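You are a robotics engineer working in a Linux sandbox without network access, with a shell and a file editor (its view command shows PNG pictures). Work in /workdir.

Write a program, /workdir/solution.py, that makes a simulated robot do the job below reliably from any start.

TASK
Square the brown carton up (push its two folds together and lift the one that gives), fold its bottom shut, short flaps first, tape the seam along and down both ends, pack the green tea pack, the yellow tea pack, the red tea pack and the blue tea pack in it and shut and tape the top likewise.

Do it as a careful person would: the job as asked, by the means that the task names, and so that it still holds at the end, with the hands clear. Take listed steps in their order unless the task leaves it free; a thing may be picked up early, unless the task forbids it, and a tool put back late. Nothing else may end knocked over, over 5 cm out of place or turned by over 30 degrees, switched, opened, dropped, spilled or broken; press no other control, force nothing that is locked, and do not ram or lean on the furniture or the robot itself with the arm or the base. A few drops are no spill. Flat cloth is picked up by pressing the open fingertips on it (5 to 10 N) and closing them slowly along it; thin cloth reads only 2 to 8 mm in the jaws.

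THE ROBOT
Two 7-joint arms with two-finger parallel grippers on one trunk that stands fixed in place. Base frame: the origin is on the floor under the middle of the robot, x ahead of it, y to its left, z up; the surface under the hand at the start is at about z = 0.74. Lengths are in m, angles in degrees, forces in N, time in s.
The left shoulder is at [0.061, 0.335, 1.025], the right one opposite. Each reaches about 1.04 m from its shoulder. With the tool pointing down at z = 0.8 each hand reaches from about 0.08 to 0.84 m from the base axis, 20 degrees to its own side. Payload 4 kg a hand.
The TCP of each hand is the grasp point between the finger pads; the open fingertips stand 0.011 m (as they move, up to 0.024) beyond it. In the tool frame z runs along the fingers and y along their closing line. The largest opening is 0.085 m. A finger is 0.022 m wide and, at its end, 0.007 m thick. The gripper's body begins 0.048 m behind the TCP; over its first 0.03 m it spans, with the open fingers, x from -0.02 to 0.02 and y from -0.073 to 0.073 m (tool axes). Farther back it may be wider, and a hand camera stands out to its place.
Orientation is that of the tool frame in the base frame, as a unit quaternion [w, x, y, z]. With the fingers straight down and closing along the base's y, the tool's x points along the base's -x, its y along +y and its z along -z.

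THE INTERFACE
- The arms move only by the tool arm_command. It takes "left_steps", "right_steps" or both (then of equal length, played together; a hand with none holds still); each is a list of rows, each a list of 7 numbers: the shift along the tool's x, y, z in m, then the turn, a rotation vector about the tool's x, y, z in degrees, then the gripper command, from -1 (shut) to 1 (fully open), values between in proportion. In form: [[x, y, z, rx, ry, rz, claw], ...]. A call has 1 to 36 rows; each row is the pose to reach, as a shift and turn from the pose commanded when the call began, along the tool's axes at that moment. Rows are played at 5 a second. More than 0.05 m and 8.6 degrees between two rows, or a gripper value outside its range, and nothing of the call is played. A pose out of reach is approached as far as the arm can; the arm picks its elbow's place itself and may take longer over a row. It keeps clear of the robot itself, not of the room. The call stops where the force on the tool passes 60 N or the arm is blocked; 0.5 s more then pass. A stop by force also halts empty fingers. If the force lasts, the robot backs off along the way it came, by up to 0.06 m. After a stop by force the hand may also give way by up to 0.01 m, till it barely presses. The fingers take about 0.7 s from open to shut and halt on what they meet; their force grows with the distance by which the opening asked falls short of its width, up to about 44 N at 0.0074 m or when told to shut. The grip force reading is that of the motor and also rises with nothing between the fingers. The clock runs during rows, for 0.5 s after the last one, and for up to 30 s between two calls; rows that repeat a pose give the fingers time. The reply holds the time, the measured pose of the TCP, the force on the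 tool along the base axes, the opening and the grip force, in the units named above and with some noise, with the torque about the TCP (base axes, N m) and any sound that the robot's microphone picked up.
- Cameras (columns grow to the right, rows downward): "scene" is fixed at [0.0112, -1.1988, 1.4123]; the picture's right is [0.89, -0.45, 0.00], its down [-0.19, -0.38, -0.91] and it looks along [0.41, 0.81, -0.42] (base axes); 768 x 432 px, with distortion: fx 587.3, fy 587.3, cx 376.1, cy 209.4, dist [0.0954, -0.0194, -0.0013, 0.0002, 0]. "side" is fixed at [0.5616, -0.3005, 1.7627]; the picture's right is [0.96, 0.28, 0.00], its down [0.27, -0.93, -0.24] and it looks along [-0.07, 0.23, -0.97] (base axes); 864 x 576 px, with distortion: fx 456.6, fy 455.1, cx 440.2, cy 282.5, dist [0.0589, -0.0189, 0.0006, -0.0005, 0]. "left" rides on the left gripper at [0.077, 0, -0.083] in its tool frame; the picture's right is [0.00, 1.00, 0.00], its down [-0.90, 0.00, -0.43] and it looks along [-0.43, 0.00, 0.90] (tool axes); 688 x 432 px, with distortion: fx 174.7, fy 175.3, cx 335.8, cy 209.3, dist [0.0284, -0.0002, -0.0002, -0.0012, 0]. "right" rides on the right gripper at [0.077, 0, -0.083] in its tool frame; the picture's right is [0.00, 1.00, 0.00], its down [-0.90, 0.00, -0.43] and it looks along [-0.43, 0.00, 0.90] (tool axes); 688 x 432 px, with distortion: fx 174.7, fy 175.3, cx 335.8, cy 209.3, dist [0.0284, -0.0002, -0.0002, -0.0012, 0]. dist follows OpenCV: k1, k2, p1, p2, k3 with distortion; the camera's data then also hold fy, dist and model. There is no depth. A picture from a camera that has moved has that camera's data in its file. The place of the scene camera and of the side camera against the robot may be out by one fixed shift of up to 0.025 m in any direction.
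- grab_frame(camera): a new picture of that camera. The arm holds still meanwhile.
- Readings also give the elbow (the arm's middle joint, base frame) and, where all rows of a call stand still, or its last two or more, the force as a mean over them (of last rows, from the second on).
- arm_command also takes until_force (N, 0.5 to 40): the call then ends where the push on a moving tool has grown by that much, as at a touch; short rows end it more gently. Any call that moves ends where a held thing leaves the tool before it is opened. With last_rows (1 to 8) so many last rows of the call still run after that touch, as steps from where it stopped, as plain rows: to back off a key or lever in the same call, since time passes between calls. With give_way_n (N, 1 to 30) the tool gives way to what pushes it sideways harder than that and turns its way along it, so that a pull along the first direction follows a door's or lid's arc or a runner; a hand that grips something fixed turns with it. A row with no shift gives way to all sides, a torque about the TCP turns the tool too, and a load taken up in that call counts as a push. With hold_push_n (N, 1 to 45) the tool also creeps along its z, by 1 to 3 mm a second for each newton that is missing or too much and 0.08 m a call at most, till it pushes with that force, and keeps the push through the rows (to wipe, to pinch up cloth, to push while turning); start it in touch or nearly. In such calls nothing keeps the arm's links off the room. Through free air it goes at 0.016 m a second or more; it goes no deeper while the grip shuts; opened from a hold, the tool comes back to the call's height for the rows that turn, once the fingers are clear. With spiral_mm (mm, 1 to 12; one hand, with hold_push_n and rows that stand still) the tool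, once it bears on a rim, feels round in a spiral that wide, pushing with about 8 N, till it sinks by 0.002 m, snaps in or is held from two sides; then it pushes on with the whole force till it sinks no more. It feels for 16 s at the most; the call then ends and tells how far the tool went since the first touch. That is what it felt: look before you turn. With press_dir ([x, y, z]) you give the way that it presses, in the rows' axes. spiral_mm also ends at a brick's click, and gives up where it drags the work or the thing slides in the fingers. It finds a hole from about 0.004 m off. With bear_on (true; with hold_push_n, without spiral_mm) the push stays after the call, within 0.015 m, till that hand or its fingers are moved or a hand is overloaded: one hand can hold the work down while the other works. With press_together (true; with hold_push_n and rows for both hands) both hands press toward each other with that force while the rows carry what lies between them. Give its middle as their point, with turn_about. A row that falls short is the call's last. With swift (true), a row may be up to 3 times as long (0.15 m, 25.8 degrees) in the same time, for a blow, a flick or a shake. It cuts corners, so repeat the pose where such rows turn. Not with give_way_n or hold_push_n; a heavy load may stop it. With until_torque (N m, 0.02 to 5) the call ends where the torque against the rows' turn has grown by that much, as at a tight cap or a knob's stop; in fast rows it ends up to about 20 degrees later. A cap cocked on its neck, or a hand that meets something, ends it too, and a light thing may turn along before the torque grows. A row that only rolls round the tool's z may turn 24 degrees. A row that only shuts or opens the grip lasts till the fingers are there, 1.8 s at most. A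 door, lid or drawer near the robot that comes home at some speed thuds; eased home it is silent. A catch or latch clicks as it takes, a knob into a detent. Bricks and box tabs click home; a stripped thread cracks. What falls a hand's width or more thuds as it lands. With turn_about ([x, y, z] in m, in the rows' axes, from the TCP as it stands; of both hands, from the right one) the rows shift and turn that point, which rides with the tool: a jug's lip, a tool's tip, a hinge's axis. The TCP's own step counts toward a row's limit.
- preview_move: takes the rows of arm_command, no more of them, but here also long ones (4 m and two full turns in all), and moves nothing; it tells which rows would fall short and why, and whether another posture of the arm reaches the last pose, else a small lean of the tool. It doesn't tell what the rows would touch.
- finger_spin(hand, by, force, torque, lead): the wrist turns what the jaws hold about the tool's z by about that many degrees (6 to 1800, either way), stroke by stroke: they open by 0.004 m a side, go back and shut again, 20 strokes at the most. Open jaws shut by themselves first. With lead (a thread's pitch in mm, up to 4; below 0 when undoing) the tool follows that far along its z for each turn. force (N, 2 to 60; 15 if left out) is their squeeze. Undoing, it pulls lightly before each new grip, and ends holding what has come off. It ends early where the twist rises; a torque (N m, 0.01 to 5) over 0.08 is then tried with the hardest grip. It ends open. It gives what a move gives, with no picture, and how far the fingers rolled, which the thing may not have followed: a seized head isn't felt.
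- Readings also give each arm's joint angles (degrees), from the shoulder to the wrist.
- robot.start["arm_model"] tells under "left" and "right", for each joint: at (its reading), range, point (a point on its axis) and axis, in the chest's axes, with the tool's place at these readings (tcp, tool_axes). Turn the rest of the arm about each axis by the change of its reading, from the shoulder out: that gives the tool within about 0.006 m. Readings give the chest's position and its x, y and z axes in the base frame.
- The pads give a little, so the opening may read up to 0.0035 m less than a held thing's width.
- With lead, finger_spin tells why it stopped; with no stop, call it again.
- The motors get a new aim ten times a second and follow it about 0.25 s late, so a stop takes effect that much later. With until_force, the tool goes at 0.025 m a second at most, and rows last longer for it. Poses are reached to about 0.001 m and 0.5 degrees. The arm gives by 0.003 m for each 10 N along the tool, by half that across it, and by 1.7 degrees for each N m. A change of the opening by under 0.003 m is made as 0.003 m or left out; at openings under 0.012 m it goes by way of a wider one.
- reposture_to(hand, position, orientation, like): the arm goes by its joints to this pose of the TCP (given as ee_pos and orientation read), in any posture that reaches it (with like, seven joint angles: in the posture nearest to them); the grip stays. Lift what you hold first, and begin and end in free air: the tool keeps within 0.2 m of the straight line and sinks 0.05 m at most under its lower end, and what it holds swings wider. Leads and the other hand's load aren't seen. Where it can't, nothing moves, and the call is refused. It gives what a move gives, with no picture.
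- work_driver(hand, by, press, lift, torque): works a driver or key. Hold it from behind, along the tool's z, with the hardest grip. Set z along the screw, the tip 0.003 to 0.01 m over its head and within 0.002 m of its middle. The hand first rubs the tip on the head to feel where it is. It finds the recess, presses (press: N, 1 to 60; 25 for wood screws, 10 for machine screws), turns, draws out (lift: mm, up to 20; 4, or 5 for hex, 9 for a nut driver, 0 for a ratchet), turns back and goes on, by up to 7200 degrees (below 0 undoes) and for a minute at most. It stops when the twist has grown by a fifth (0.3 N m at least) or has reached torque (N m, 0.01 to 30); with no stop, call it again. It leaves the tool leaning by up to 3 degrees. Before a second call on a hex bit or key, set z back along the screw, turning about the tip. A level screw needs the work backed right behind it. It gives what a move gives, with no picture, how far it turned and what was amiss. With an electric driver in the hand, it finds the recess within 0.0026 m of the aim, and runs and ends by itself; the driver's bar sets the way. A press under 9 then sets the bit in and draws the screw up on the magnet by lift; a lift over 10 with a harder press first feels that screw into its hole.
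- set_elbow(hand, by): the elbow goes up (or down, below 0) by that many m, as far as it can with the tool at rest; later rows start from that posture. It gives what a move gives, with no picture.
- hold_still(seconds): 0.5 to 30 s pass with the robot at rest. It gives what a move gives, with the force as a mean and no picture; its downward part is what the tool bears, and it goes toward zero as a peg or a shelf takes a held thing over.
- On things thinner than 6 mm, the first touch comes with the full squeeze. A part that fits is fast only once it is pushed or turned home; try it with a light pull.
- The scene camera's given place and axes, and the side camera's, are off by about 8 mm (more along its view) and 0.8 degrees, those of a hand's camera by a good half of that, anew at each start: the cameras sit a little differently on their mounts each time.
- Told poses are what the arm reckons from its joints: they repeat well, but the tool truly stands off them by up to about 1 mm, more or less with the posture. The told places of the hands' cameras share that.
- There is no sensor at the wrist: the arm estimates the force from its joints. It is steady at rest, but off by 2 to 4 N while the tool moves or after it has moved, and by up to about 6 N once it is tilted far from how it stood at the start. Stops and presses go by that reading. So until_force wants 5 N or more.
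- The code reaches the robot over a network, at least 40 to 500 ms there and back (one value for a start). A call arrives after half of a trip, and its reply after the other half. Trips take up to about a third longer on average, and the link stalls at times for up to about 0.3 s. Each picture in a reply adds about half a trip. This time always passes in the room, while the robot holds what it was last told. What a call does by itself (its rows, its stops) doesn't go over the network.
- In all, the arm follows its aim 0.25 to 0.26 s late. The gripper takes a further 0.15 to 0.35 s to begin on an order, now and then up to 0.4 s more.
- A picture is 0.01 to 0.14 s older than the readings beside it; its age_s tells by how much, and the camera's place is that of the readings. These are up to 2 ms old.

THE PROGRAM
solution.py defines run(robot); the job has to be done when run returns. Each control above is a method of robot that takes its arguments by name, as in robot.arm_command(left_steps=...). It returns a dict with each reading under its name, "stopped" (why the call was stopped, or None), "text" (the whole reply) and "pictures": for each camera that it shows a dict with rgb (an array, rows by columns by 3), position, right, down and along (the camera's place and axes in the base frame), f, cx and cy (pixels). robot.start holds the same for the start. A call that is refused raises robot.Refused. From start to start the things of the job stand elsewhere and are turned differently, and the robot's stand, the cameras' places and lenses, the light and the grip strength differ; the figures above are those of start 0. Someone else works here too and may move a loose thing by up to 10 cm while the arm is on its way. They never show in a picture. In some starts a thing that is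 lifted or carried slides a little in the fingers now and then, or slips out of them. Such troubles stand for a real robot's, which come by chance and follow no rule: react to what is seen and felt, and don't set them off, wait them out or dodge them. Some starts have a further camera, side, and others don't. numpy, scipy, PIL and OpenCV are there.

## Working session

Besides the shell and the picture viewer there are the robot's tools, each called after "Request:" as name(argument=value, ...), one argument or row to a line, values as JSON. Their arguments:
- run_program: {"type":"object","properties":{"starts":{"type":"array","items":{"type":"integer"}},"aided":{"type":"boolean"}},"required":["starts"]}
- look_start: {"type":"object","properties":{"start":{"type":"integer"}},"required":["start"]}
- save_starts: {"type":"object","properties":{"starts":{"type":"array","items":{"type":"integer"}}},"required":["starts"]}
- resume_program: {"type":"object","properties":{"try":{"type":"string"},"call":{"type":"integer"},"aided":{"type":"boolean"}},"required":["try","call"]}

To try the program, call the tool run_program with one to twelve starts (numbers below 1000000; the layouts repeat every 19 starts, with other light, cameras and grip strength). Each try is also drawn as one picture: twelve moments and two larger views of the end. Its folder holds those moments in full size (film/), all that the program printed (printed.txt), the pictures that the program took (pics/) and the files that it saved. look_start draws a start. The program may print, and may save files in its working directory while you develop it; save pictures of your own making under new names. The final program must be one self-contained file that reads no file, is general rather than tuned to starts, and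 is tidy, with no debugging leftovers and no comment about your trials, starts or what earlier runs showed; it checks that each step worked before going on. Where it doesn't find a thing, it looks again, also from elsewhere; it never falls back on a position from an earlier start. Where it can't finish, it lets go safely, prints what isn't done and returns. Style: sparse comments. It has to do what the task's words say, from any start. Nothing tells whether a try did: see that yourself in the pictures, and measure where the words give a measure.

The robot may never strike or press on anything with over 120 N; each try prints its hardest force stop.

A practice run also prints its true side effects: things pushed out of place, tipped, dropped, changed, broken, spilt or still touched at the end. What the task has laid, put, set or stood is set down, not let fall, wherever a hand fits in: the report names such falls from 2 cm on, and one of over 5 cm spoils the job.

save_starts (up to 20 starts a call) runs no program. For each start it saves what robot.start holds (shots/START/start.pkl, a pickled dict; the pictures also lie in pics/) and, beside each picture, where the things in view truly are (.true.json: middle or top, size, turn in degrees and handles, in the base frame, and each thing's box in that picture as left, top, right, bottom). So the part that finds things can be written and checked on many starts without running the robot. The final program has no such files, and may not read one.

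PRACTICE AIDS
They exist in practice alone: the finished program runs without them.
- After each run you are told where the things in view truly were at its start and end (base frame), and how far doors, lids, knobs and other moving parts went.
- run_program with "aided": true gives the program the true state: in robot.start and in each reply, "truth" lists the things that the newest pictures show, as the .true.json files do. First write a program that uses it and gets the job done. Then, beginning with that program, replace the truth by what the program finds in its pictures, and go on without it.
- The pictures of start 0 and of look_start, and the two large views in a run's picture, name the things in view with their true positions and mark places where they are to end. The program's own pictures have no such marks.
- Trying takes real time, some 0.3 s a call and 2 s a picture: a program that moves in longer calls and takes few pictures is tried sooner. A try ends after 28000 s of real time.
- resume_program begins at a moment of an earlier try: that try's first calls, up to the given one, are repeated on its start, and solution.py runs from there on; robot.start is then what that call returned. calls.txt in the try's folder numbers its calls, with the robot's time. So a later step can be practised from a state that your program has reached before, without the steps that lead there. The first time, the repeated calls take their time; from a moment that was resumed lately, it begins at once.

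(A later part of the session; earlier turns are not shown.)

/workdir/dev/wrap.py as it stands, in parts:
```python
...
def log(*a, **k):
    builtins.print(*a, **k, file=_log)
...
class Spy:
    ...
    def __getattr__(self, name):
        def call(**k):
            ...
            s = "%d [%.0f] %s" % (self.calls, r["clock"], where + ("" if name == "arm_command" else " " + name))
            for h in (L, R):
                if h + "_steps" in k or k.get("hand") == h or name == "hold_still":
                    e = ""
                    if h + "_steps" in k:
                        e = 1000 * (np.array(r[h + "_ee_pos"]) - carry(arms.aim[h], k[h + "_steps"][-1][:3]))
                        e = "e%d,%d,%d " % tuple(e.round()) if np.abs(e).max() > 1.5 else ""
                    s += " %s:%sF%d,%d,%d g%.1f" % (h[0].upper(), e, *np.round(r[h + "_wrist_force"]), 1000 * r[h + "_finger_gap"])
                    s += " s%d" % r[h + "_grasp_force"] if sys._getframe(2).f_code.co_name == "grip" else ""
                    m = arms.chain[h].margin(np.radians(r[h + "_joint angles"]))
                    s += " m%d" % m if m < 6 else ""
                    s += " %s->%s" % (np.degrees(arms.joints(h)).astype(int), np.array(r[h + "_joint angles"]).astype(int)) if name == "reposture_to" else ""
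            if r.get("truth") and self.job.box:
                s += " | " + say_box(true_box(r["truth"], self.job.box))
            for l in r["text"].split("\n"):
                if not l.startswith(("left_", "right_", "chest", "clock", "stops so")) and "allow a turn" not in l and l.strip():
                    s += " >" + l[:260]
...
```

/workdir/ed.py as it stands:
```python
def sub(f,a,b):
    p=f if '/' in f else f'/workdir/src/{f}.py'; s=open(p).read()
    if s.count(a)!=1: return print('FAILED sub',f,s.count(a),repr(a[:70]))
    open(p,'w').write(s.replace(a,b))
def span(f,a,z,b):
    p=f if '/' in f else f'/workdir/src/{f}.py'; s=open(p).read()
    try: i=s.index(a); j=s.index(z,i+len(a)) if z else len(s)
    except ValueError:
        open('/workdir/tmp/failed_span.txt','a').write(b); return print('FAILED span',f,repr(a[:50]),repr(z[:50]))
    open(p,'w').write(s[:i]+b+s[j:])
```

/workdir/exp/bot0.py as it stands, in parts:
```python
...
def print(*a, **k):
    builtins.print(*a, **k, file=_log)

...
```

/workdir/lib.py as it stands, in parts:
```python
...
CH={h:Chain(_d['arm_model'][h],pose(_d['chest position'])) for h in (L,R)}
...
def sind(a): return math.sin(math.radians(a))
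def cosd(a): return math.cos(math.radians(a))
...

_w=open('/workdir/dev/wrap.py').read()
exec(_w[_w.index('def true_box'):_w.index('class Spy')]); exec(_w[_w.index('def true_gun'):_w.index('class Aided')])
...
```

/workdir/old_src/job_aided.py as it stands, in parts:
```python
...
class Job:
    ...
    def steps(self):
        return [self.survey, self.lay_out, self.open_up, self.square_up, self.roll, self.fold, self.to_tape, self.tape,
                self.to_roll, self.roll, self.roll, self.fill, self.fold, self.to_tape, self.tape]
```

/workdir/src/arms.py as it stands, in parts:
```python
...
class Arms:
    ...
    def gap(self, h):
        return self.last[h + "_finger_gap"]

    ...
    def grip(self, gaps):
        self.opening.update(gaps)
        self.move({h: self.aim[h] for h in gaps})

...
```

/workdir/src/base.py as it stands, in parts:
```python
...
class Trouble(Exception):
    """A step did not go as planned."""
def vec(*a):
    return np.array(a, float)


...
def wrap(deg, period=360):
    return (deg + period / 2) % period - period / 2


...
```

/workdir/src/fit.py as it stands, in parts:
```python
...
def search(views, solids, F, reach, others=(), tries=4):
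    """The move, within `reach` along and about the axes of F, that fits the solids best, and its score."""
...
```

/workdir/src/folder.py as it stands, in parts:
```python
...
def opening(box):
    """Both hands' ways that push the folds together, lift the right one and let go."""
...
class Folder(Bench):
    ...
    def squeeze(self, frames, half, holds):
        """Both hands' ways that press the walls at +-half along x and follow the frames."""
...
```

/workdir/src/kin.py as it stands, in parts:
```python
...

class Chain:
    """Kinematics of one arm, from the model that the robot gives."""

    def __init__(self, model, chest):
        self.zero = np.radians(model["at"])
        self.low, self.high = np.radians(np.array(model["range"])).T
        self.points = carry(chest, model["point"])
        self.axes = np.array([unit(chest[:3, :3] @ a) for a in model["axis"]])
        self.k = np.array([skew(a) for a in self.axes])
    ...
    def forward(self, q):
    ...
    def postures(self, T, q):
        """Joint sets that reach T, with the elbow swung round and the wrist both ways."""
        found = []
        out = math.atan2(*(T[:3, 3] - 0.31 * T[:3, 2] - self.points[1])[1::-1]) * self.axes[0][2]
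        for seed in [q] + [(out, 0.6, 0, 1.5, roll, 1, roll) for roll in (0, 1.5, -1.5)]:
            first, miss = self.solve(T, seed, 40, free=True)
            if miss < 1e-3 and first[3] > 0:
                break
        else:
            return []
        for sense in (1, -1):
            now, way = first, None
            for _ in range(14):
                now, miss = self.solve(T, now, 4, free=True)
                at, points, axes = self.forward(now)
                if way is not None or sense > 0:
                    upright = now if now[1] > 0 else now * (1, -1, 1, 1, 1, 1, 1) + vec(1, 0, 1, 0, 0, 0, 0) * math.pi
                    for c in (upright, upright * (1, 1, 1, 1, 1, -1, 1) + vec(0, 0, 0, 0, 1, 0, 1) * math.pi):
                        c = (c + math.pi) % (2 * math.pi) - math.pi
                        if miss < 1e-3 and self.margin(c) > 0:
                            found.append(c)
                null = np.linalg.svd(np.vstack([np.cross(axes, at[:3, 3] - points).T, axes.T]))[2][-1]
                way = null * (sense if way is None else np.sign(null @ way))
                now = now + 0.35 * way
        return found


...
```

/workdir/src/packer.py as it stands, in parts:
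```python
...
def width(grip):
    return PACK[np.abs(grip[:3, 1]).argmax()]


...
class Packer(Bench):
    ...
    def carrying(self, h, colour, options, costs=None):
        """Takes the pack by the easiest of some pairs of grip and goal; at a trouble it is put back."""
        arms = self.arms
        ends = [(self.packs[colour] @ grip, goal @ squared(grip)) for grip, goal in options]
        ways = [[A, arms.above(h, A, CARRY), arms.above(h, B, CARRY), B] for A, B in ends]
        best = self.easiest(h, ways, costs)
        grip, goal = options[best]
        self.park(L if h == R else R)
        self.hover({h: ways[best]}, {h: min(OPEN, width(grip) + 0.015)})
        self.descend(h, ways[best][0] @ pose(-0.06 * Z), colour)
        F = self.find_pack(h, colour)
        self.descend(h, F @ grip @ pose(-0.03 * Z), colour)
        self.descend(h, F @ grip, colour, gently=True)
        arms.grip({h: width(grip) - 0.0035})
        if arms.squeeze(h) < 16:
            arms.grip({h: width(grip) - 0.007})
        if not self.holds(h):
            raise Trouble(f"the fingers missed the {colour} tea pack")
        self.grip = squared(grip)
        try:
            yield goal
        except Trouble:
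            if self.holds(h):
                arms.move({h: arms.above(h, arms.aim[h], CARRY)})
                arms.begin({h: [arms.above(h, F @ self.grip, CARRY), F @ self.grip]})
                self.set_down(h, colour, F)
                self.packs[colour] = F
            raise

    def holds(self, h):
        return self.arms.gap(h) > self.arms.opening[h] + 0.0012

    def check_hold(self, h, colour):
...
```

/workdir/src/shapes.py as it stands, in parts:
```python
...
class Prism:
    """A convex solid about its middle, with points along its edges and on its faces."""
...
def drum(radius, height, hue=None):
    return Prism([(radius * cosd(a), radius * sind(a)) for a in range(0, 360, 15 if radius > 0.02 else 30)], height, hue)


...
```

```bash
cd /workdir && cat > /tmp/e.py <<'E'
from ed import *
span('packer','''        arms.grip({h: width(grip) - 0.0035})''','''        if not self.holds(h):
            raise Trouble(f"the fingers missed''','''        self.clasp(h, width(grip))
''')
sub('packer','''    def holds(self, h):
        return self.arms.gap(h) > self.arms.opening[h] + 0.0012
''','''    def clasp(self, h, size):
        """Grips no harder than needed, since a pack is easily crushed. The jaws make no small steps."""
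        for short in (0.0035, 0.005, 0.0065):
            self.arms.grip({h: size + 0.002})
            self.arms.grip({h: size - short})
            if self.arms.squeeze(h) > 7:
                break

    def holds(self, h):
        return self.arms.squeeze(h) > 2 or self.arms.gap(h) > self.arms.opening[h] + 0.0016
''')
sub('kin','''                    upright = now if now[1] > 0 else now * (1, -1, 1, 1, 1, 1, 1) + vec(1, 0, 1, 0, 0, 0, 0) * math.pi
                    for c in (upright, upright * (1, 1, 1, 1, 1, -1, 1) + vec(0, 0, 0, 0, 1, 0, 1) * math.pi):
''','''                    ahead = max(now, mirrored(now, 1), key=lambda c: math.cos(c[0] - out) + 2 * math.sin(c[1]))
                    for c in (ahead, mirrored(ahead, 5)):
''')
sub('kin','''class Chain:''','''def mirrored(q, i):
    """The same shape of the arm, with joint i bent the other way."""
    return np.r_[q[:i - 1], q[i - 1] + math.pi, -q[i], q[i + 1] + math.pi, q[i + 2:]]


class Chain:''')
sub('shapes','''    return Prism([(radius * cosd(a), radius * sind(a)) for a in range(0, 360, 15 if radius > 0.02 else 30)], height, hue)
''','''    angles = range(0, 360, 15 if radius > 0.02 else 30)
    return Prism([(radius * cosd(a), radius * sind(a)) for a in angles], height, hue)
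''')
sub('dev/wrap.py','''if sys._getframe(2).f_code.co_name == "grip" else ""''','''if sys._getframe(2).f_code.co_name == "grip" or where.startswith(("stow", "bring", "set_down")) else ""''')
E
PYTHONPATH=. python3 /tmp/e.py; cat > /tmp/p.py <<'E'
from lib import *
import re
print(np.degrees(CH[L].low),np.degrees(CH[L].high))
rows=collections.Counter()
for f in glob.glob('runs/06[2-6]*/log.txt'):
    for l in open(f):
        m=re.search(r'reposture_to ([LR]):.*->\[(.*?)\]',l)
        if m:
            h={'L':L,'R':R}[m.group(1)]; q=np.radians([float(x) for x in m.group(2).split()]); c=CH[h]
            T=c.forward(q)[0]; out=math.atan2(*(T[:3, 3] - 0.31 * T[:3, 2] - c.points[1])[1::-1]) * c.axes[0][2]
            rows[int(abs(wrap(math.degrees(q[0]-out)))//20*20), int(math.degrees(q[1])//10*10)]+=1
for a in range(0,180,20): print(a,[rows[a,b] for b in range(-30,100,10)])
E
./py /tmp/p.py
```

```text
[-175. -126. -175.    2. -175. -117. -175.] [175. 126. 175. 145. 175. 117. 175.]
0 [0, 0, 0, 1, 5, 5, 3, 22, 0, 0, 0, 0, 0]
20 [0, 0, 1, 0, 4, 6, 11, 4, 3, 6, 2, 0, 0]
40 [0, 0, 0, 4, 14, 12, 27, 30, 11, 6, 17, 0, 0]
60 [0, 0, 0, 1, 6, 2, 8, 5, 0, 0, 0, 0, 0]
80 [0, 0, 0, 0, 1, 0, 0, 0, 0, 0, 0, 0, 0]
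100 [0, 0, 0, 0, 0, 0, 0, 0, 0, 0, 0, 0, 0]
120 [0, 0, 0, 1, 0, 0, 0, 0, 0, 0, 0, 0, 0]
140 [0, 0, 0, 0, 0, 0, 0, 0, 0, 0, 0, 0, 0]
160 [0, 0, 0, 0, 0, 0, 0, 0, 0, 0, 0, 0, 0]
```

```bash
cd /workdir && sed -i 's/math.cos(c\[0\] - out) + 2 \* math.sin(c\[1\])/math.cos(c[0] - out) + math.sin(c[1])/' src/kin.py && ./mk until="len(job.stowed)==4" drop=5
```

```text
(no output)
```

Request:
run_program(
  starts=[16,108,110,101],
  aided=true,
)

```text
start 16: the program ran to its end; ended at 913 s after 464 calls; force stops 0; side effects: tea pack blue was dropped, not set down; tea pack red was dropped, not set down; tea pack green was dropped, not set down; tea pack was let fall 20 cm into its place; tea pack was let fall 18 cm into its place; tea pack was let fall 15 cm into its place; picture: runs/067_start16/film.png
truly, at the start (base frame, m): brown carton middle [0.39, -0.14, 0.742], turned -86.0 degrees; tea pack middle [0.247, 0.161, 0.78], turned -179.0 degrees; brown carton inside top [0.346, -0.143, 0.813], turned -86.0 degrees; tea pack middle [0.561, 0.134, 0.78], turned -102.0 degrees; tea pack middle [0.245, 0.012, 0.78], turned -16.0 degrees; tea pack middle [0.381, 0.081, 0.78], turned 77.0 degrees; brown carton left wall middle [0.388, -0.11, 0.748], turned to 2.0 degrees (shut 90.0, open 0.0); brown carton left top flap middle [0.47, -0.103, 0.748], turned to 0.0 degrees (shut 90.0, open 0.0); brown carton front top flap middle [0.477, -0.133, 0.742], turned to 0.0 degrees (shut 90.0, open 0.0); brown carton back wall middle [0.401, -0.279, 0.751], turned to 178.0 degrees (shut 90.0, open 0.0); brown carton back top flap middle [0.487, -0.272, 0.751], turned to 0.0 degrees (shut 90.0, open 0.0); brown carton left bottom flap middle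 [0.306, -0.116, 0.748], turned to 0.0 degrees (shut 90.0, open 0.0); brown carton front bottom flap middle [0.304, -0.146, 0.742], turned to 0.0 degrees (shut 90.0, open 0.0); brown carton right wall middle [0.404, -0.309, 0.744], turned to 2.0 degrees (shut 90.0, open 0.0); brown carton right top flap middle [0.486, -0.303, 0.744], turned to -0.0 degrees (shut 90.0, open 0.0); brown carton back bottom flap middle [0.315, -0.286, 0.751], turned to 0.0 degrees (shut 90.0, open 0.0)
truly, at the end (base frame, m): brown carton middle [0.501, -0.25, 0.792], turned -100.0 degrees; tea pack middle [0.452, -0.287, 0.787], turned 76.0 degrees; brown carton inside top [0.43, -0.237, 0.748], turned -100.0 degrees; tea pack middle [0.472, -0.193, 0.787], turned -104.0 degrees; tea pack middle [0.41, -0.174, 0.787], turned -106.0 degrees; tea pack middle [0.386, -0.249, 0.786], turned 83.0 degrees; brown carton left top flap middle [0.449, -0.131, 0.874], turned to -8.9 degrees (shut 90.0, open 0.0); brown carton front top flap middle [0.501, -0.25, 0.879], turned to 0.0 degrees (shut 90.0, open 0.0); brown carton back top flap middle [0.359, -0.224, 0.879], turned to -1.5 degrees (shut 90.0, open 0.0); brown carton left wall middle [0.448, -0.137, 0.792], turned to 89.9 degrees (shut 90.0, open 0.0); brown carton right top flap middle [0.413, -0.338, 0.875], turned to -1.0 degrees (shut 90.0, open 0.0); brown carton back wall middle [0.36, -0.225, 0.792], turned to 90.1 degrees (shut 90.0, open 0.0); brown carton left bottom flap middle [0.442, -0.172, 0.745], turned to 89.7 degrees (shut 90.0, open 0.0); brown carton front bottom flap middle [0.466, -0.244, 0.742], turned to 90.0 degrees (shut 90.0, open 0.0); brown carton back bottom flap middle [0.395, -0.231, 0.742], turned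 to 90.0 degrees (shut 90.0, open 0.0); brown carton right wall middle [0.412, -0.337, 0.792], turned to 89.9 degrees (shut 90.0, open 0.0)
truly, parts that move: brown carton left wall turns from 90 (shut) to 0 (open) degrees: 2 at the start, 2 to 135 on the way, 89.9 at the end; brown carton left top flap turns from 90 (shut) to 0 (open) degrees: 0 at the start, -27.4 to 0 on the way, -8.9 at the end; brown carton front top flap turns from 90 (shut) to 0 (open) degrees: 0 at the start, -0.9 to 1.2 on the way, 0 at the end; brown carton back wall turns from 90 (shut) to 0 (open) degrees: 178 at the start, 45 to 178 on the way, 90.1 at the end; brown carton back top flap turns from 90 (shut) to 0 (open) degrees: 0 at the start, -1.5 to 3.6 on the way, -1.5 at the end; brown carton left bottom flap turns from 90 (shut) to 0 (open) degrees: 0 at the start, 0 to 90 on the way, 89.7 at the end; brown carton front bottom flap turns from 90 (shut) to 0 (open) degrees: 0 at the start, -0.5 to 90.4 on the way, 90 at the end; brown carton right wall turns from 90 (shut) to 0 (open) degrees: 2 at the start, 2 to 135 on the way, 89.9 at the end
stow: the green tea pack slipped out of the fingers
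stow: the yellow tea pack slipped out of the fingers
stow: the red tea pack slipped out of the fingers
stow: the red tea pack slipped out of the fingers
stow: the blue tea pack slipped out of the fingers

start 108: the program ran to its end; ended at 732 s after 384 calls; force stops 0; side effects: tea pack green was dropped, not set down; tea pack blue was dropped, not set down; tea pack red was dropped, not set down; tea pack was let fall 19 cm into its place; tea pack was let fall 20 cm into its place; tea pack was let fall 20 cm into its place; picture: runs/067_start108/film.png
truly, at the start (base frame, m): brown carton middle [0.551, 0.037, 0.742], turned -104.0 degrees; tea pack middle [0.392, 0.096, 0.78], turned -145.0 degrees; brown carton inside top [0.508, 0.048, 0.814], turned -104.0 degrees; tea pack middle [0.278, 0.191, 0.78], turned 13.0 degrees; tea pack middle [0.479, 0.211, 0.78], turned 170.0 degrees; tea pack middle [0.386, 0.208, 0.78], turned -73.0 degrees; brown carton back bottom flap middle [0.433, -0.077, 0.751], turned to 0.0 degrees (shut 90.0, open 0.0); brown carton back wall middle [0.516, -0.098, 0.751], turned to 178.0 degrees (shut 90.0, open 0.0); brown carton front bottom flap middle [0.468, 0.059, 0.742], turned to -0.0 degrees (shut 90.0, open 0.0); brown carton back top flap middle [0.6, -0.12, 0.751], turned to 0.0 degrees (shut 90.0, open 0.0); brown carton left bottom flap middle [0.479, 0.087, 0.748], turned to 0.0 degrees (shut 90.0, open 0.0); brown carton left wall middle [0.559, 0.067, 0.748], turned to 2.0 degrees (shut 90.0, open 0.0); brown carton front top flap middle [0.635, 0.016, 0.742], turned to -0.0 degrees (shut 90.0, open 0.0); brown carton left top flap middle [0.639, 0.046, 0.748], turned to 0.0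 degrees (shut 90.0, open 0.0); carton leaflet middle [0.778, -0.125, 0.873], turned -93.0 degrees
truly, at the end (base frame, m): brown carton middle [0.505, -0.187, 0.792], turned -94.0 degrees; tea pack middle [0.471, -0.126, 0.782], turned 84.0 degrees; brown carton inside top [0.433, -0.182, 0.748], turned -94.0 degrees; tea pack middle [0.464, -0.236, 0.787], turned -92.0 degrees; tea pack middle [0.398, -0.129, 0.782], turned -96.0 degrees; tea pack middle [0.393, -0.238, 0.782], turned 89.0 degrees; brown carton left top flap middle [0.44, -0.073, 0.874], turned to -12.6 degrees (shut 90.0, open 0.0); brown carton front top flap middle [0.505, -0.187, 0.879], turned to -0.0 degrees (shut 90.0, open 0.0); brown carton back top flap middle [0.362, -0.178, 0.879], turned to 0.9 degrees (shut 90.0, open 0.0); brown carton left wall middle [0.44, -0.081, 0.792], turned to 89.9 degrees (shut 90.0, open 0.0); brown carton right top flap middle [0.427, -0.285, 0.875], turned to -1.3 degrees (shut 90.0, open 0.0); brown carton back wall middle [0.362, -0.178, 0.792], turned to 90.1 degrees (shut 90.0, open 0.0); brown carton left bottom flap middle [0.437, -0.116, 0.745], turned to 89.7 degrees (shut 90.0, open 0.0); brown carton front bottom flap middle [0.469, -0.185, 0.742], turned to 90.0 degrees (shut 90.0, open 0.0); brown carton back bottom flap middle [0.397, -0.18, 0.742], turned to 90.0 degrees (shut 90.0, open 0.0); brown carton right wall middle [0.427, -0.284, 0.792], turned to 89.9 degrees (shut 90.0, open 0.0)
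truly, parts that move: brown carton back bottom flap turns from 90 (shut) to 0 (open) degrees: 0 at the start, 0 to 90.3 on the way, 90 at the end; brown carton back wall turns from 90 (shut) to 0 (open) degrees: 178 at the start, 45 to 178 on the way, 90.1 at the end; brown carton front bottom flap turns from 90 (shut) to 0 (open) degrees: -0 at the start, -0.3 to 90.3 on the way, 90 at the end; brown carton back top flap turns from 90 (shut) to 0 (open) degrees: 0 at the start, -1.1 to 2.6 on the way, 0.9 at the end; brown carton left bottom flap turns from 90 (shut) to 0 (open) degrees: 0 at the start, 0 to 90 on the way, 89.7 at the end; brown carton left wall turns from 90 (shut) to 0 (open) degrees: 2 at the start, 2 to 135 on the way, 89.9 at the end; brown carton front top flap turns from 90 (shut) to 0 (open) degrees: -0 at the start, -1 to 1.7 on the way, -0 at the end; brown carton left top flap turns from 90 (shut) to 0 (open) degrees: 0 at the start, -27.8 to 0.4 on the way, -12.6 at the end
stow: the green tea pack slipped out of the fingers
stow: the yellow tea pack slipped out of the fingers
stow: the red tea pack slipped out of the fingers
stow: the blue tea pack slipped out of the fingers

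start 110: the program ran to its end; ended at 979 s after 544 calls; force stops 0; side effects: tea pack yellow was dropped, not set down; tea pack red was dropped, not set down; tea pack green was dropped, not set down; tea pack blue was dropped, not set down; tea pack was let fall 20 cm into its place; tea pack was let fall 19 cm into its place; picture: runs/067_start110/film.png
truly, at the start (base frame, m): brown carton middle [0.354, -0.278, 0.742], turned -55.0 degrees; tea pack middle [0.318, -0.056, 0.78], turned 116.0 degrees; brown carton inside top [0.318, -0.303, 0.813], turned -55.0 degrees; tea pack middle [0.482, 0.01, 0.78], turned 3.0 degrees; tea pack middle [0.449, -0.074, 0.78], turned -18.0 degrees; tea pack middle [0.493, 0.104, 0.78], turned -167.0 degrees; brown carton right wall middle [0.452, -0.416, 0.744], turned to 2.0 degrees (shut 90.0, open 0.0); brown carton back wall middle [0.435, -0.392, 0.751], turned to 178.0 degrees (shut 90.0, open 0.0); brown carton back top flap middle [0.505, -0.342, 0.751], turned to 0.0 degrees (shut 90.0, open 0.0); red tape gun middle [0.44, -0.635, 0.769], turned 5.0 degrees; brown carton right bottom flap middle [0.385, -0.464, 0.744], turned to -0.0 degrees (shut 90.0, open 0.0); brown carton back bottom flap middle [0.364, -0.442, 0.751], turned to 0.0 degrees (shut 90.0, open 0.0); carton leaflet middle [0.707, -0.302, 0.873], turned -96.0 degrees; brown carton left top flap middle [0.404, -0.205, 0.748], turned to 0.0 degrees (shut 90.0, open 0.0); brown carton front top flap middle [0.424, -0.228, 0.742], turned to 0.0 degrees (shut 90.0, open 0.0); brown carton front bottom flap middle [0.284, -0.327, 0.742], turned to 0.0 degrees (shut 90.0, open 0.0)
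truly, at the end (base frame, m): brown carton middle [0.535, -0.339, 0.792], turned -99.0 degrees; tea pack middle [0.492, -0.383, 0.787], turned 91.0 degrees; brown carton inside top [0.464, -0.328, 0.748], turned -99.0 degrees; tea pack middle [0.499, -0.282, 0.782], turned -99.0 degrees; tea pack middle [0.431, -0.273, 0.787], turned -103.0 degrees; tea pack middle [0.503, -0.299, 0.843], turned -9.0 degrees; brown carton front top flap middle [0.536, -0.339, 0.879], turned to -1.3 degrees (shut 90.0, open 0.0); brown carton right top flap middle [0.448, -0.429, 0.875], turned to -1.0 degrees (shut 90.0, open 0.0); brown carton back top flap middle [0.393, -0.317, 0.879], turned to -0.4 degrees (shut 90.0, open 0.0); brown carton left top flap middle [0.48, -0.219, 0.874], turned to -13.3 degrees (shut 90.0, open 0.0); brown carton right wall middle [0.448, -0.429, 0.792], turned to 90.0 degrees (shut 90.0, open 0.0); brown carton back wall middle [0.393, -0.317, 0.792], turned to 90.0 degrees (shut 90.0, open 0.0); brown carton left wall middle [0.479, -0.227, 0.792], turned to 90.0 degrees (shut 90.0, open 0.0); brown carton right bottom flap middle [0.454, -0.393, 0.745], turned to 89.7 degrees (shut 90.0, open 0.0); brown carton front bottom flap middle [0.5, -0.334, 0.742], turned to 90.0 degrees (shut 90.0, open 0.0); carton leaflet middle [0.707, -0.302, 0.873], turned -96.0 degrees
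truly, parts that move: brown carton right wall turns from 90 (shut) to 0 (open) degrees: 2 at the start, 2 to 135 on the way, 90 at the end; brown carton back wall turns from 90 (shut) to 0 (open) degrees: 178 at the start, 45 to 178 on the way, 90 at the end; brown carton back top flap turns from 90 (shut) to 0 (open) degrees: 0 at the start, -0.4 to 3.8 on the way, -0.4 at the end; brown carton right bottom flap turns from 90 (shut) to 0 (open) degrees: -0 at the start, -0 to 90 on the way, 89.7 at the end; brown carton back bottom flap turns from 90 (shut) to 0 (open) degrees: 0 at the start, 0 to 90.3 on the way, 90 at the end; brown carton left top flap turns from 90 (shut) to 0 (open) degrees: 0 at the start, -27.7 to 0 on the way, -13.3 at the end; brown carton front top flap turns from 90 (shut) to 0 (open) degrees: 0 at the start, -9.5 to 1.7 on the way, -1.3 at the end; brown carton front bottom flap turns from 90 (shut) to 0 (open) degrees: 0 at the start, 0 to 90.3 on the way, 90 at the end
clear_way: the green tea pack slipped out of the fingers
stow: the green tea pack slipped out of the fingers
stow: the yellow tea pack slipped out of the fingers
stow: the red tea pack slipped out of the fingers
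stow: the blue tea pack slipped out of the fingers
stow: the blue tea pack is not where it was
stow: the blue tea pack is not where it was

start 101: the program ran to its end; ended at 882 s after 473 calls; force stops 0; side effects: tea pack red was dropped, not set down; tea pack green was dropped, not set down; tea pack was let fall 20 cm into its place; tea pack was let fall 20 cm into its place; picture: runs/067_start101/film.png
truly, at the start (base frame, m): brown carton middle [0.386, -0.087, 0.742], turned -63.0 degrees; tea pack middle [0.391, 0.116, 0.78], turned -120.0 degrees; brown carton inside top [0.346, -0.108, 0.813], turned -63.0 degrees; tea pack middle [0.511, 0.087, 0.78], turned 50.0 degrees; tea pack middle [0.291, 0.179, 0.78], turned -124.0 degrees; tea pack middle [0.543, 0.206, 0.78], turned -74.0 degrees; brown carton back top flap middle [0.527, -0.172, 0.751], turned to 0.0 degrees (shut 90.0, open 0.0); brown carton right top flap middle [0.537, -0.2, 0.744], turned to -0.0 degrees (shut 90.0, open 0.0); brown carton back wall middle [0.45, -0.211, 0.751], turned to 178.0 degrees (shut 90.0, open 0.0); brown carton right wall middle [0.464, -0.238, 0.744], turned to 2.0 degrees (shut 90.0, open 0.0); brown carton front top flap middle [0.463, -0.047, 0.742], turned to 0.0 degrees (shut 90.0, open 0.0); brown carton left top flap middle [0.445, -0.022, 0.748], turned to 0.0 degrees (shut 90.0, open 0.0); brown carton back bottom flap middle [0.374, -0.251, 0.751], turned to 0.0 degrees (shut 90.0, open 0.0); brown carton right bottom flap middle [0.391, -0.276, 0.744], turned to -0.0 degrees (shut 90.0, open 0.0); brown carton left wall middle [0.372, -0.06, 0.748], turned to 2.0 degrees (shut 90.0, open 0.0); carton leaflet middle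 [0.786, -0.131, 0.873], turned -92.0 degrees
truly, at the end (base frame, m): brown carton middle [0.503, -0.214, 0.792], turned -99.0 degrees; tea pack middle [0.474, -0.171, 0.782], turned 82.0 degrees; brown carton inside top [0.432, -0.203, 0.748], turned -99.0 degrees; tea pack middle [0.462, -0.256, 0.787], turned -101.0 degrees; tea pack middle [0.4, -0.151, 0.787], turned 82.0 degrees; tea pack middle [0.543, 0.206, 0.78], turned -74.0 degrees; brown carton left top flap middle [0.448, -0.094, 0.874], turned to -13.5 degrees (shut 90.0, open 0.0); brown carton front top flap middle [0.502, -0.214, 0.879], turned to 0.4 degrees (shut 90.0, open 0.0); brown carton back top flap middle [0.36, -0.192, 0.879], turned to -0.7 degrees (shut 90.0, open 0.0); brown carton right top flap middle [0.416, -0.304, 0.875], turned to -1.1 degrees (shut 90.0, open 0.0); brown carton left wall middle [0.447, -0.102, 0.792], turned to 89.9 degrees (shut 90.0, open 0.0); brown carton back wall middle [0.361, -0.192, 0.792], turned to 90.1 degrees (shut 90.0, open 0.0); brown carton left bottom flap middle [0.442, -0.137, 0.745], turned to 89.7 degrees (shut 90.0, open 0.0); brown carton right wall middle [0.416, -0.303, 0.792], turned to 89.9 degrees (shut 90.0, open 0.0); brown carton front bottom flap middle [0.467, -0.208, 0.742], turned to 90.0 degrees (shut 90.0, open 0.0); brown carton back bottom flap middle [0.396, -0.197, 0.742], turned to 90.0 degrees (shut 90.0, open 0.0)
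truly, parts that move: brown carton back top flap turns from 90 (shut) to 0 (open) degrees: 0 at the start, -0.7 to 3.7 on the way, -0.7 at the end; brown carton right top flap turns from 90 (shut) to 0 (open) degrees: -0 at the start, -1.1 to -0 on the way, -1.1 at the end; brown carton back wall turns from 90 (shut) to 0 (open) degrees: 178 at the start, 45 to 178 on the way, 90.1 at the end; brown carton right wall turns from 90 (shut) to 0 (open) degrees: 2 at the start, 2 to 135 on the way, 89.9 at the end; brown carton front top flap turns from 90 (shut) to 0 (open) degrees: 0 at the start, -0.7 to 1.6 on the way, 0.4 at the end; brown carton left top flap turns from 90 (shut) to 0 (open) degrees: 0 at the start, -28 to 0 on the way, -13.5 at the end; brown carton back bottom flap turns from 90 (shut) to 0 (open) degrees: 0 at the start, 0 to 90.3 on the way, 90 at the end; brown carton right bottom flap turns from 90 (shut) to 0 (open) degrees: -0 at the start, -0 to 90 on the way, 89.7 at the end
stow: the green tea pack slipped out of the fingers
stow: the yellow tea pack slipped out of the fingers
stow: the red tea pack slipped out of the fingers
stow: the red tea pack is not where it was
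stow: the red tea pack is not where it was
```

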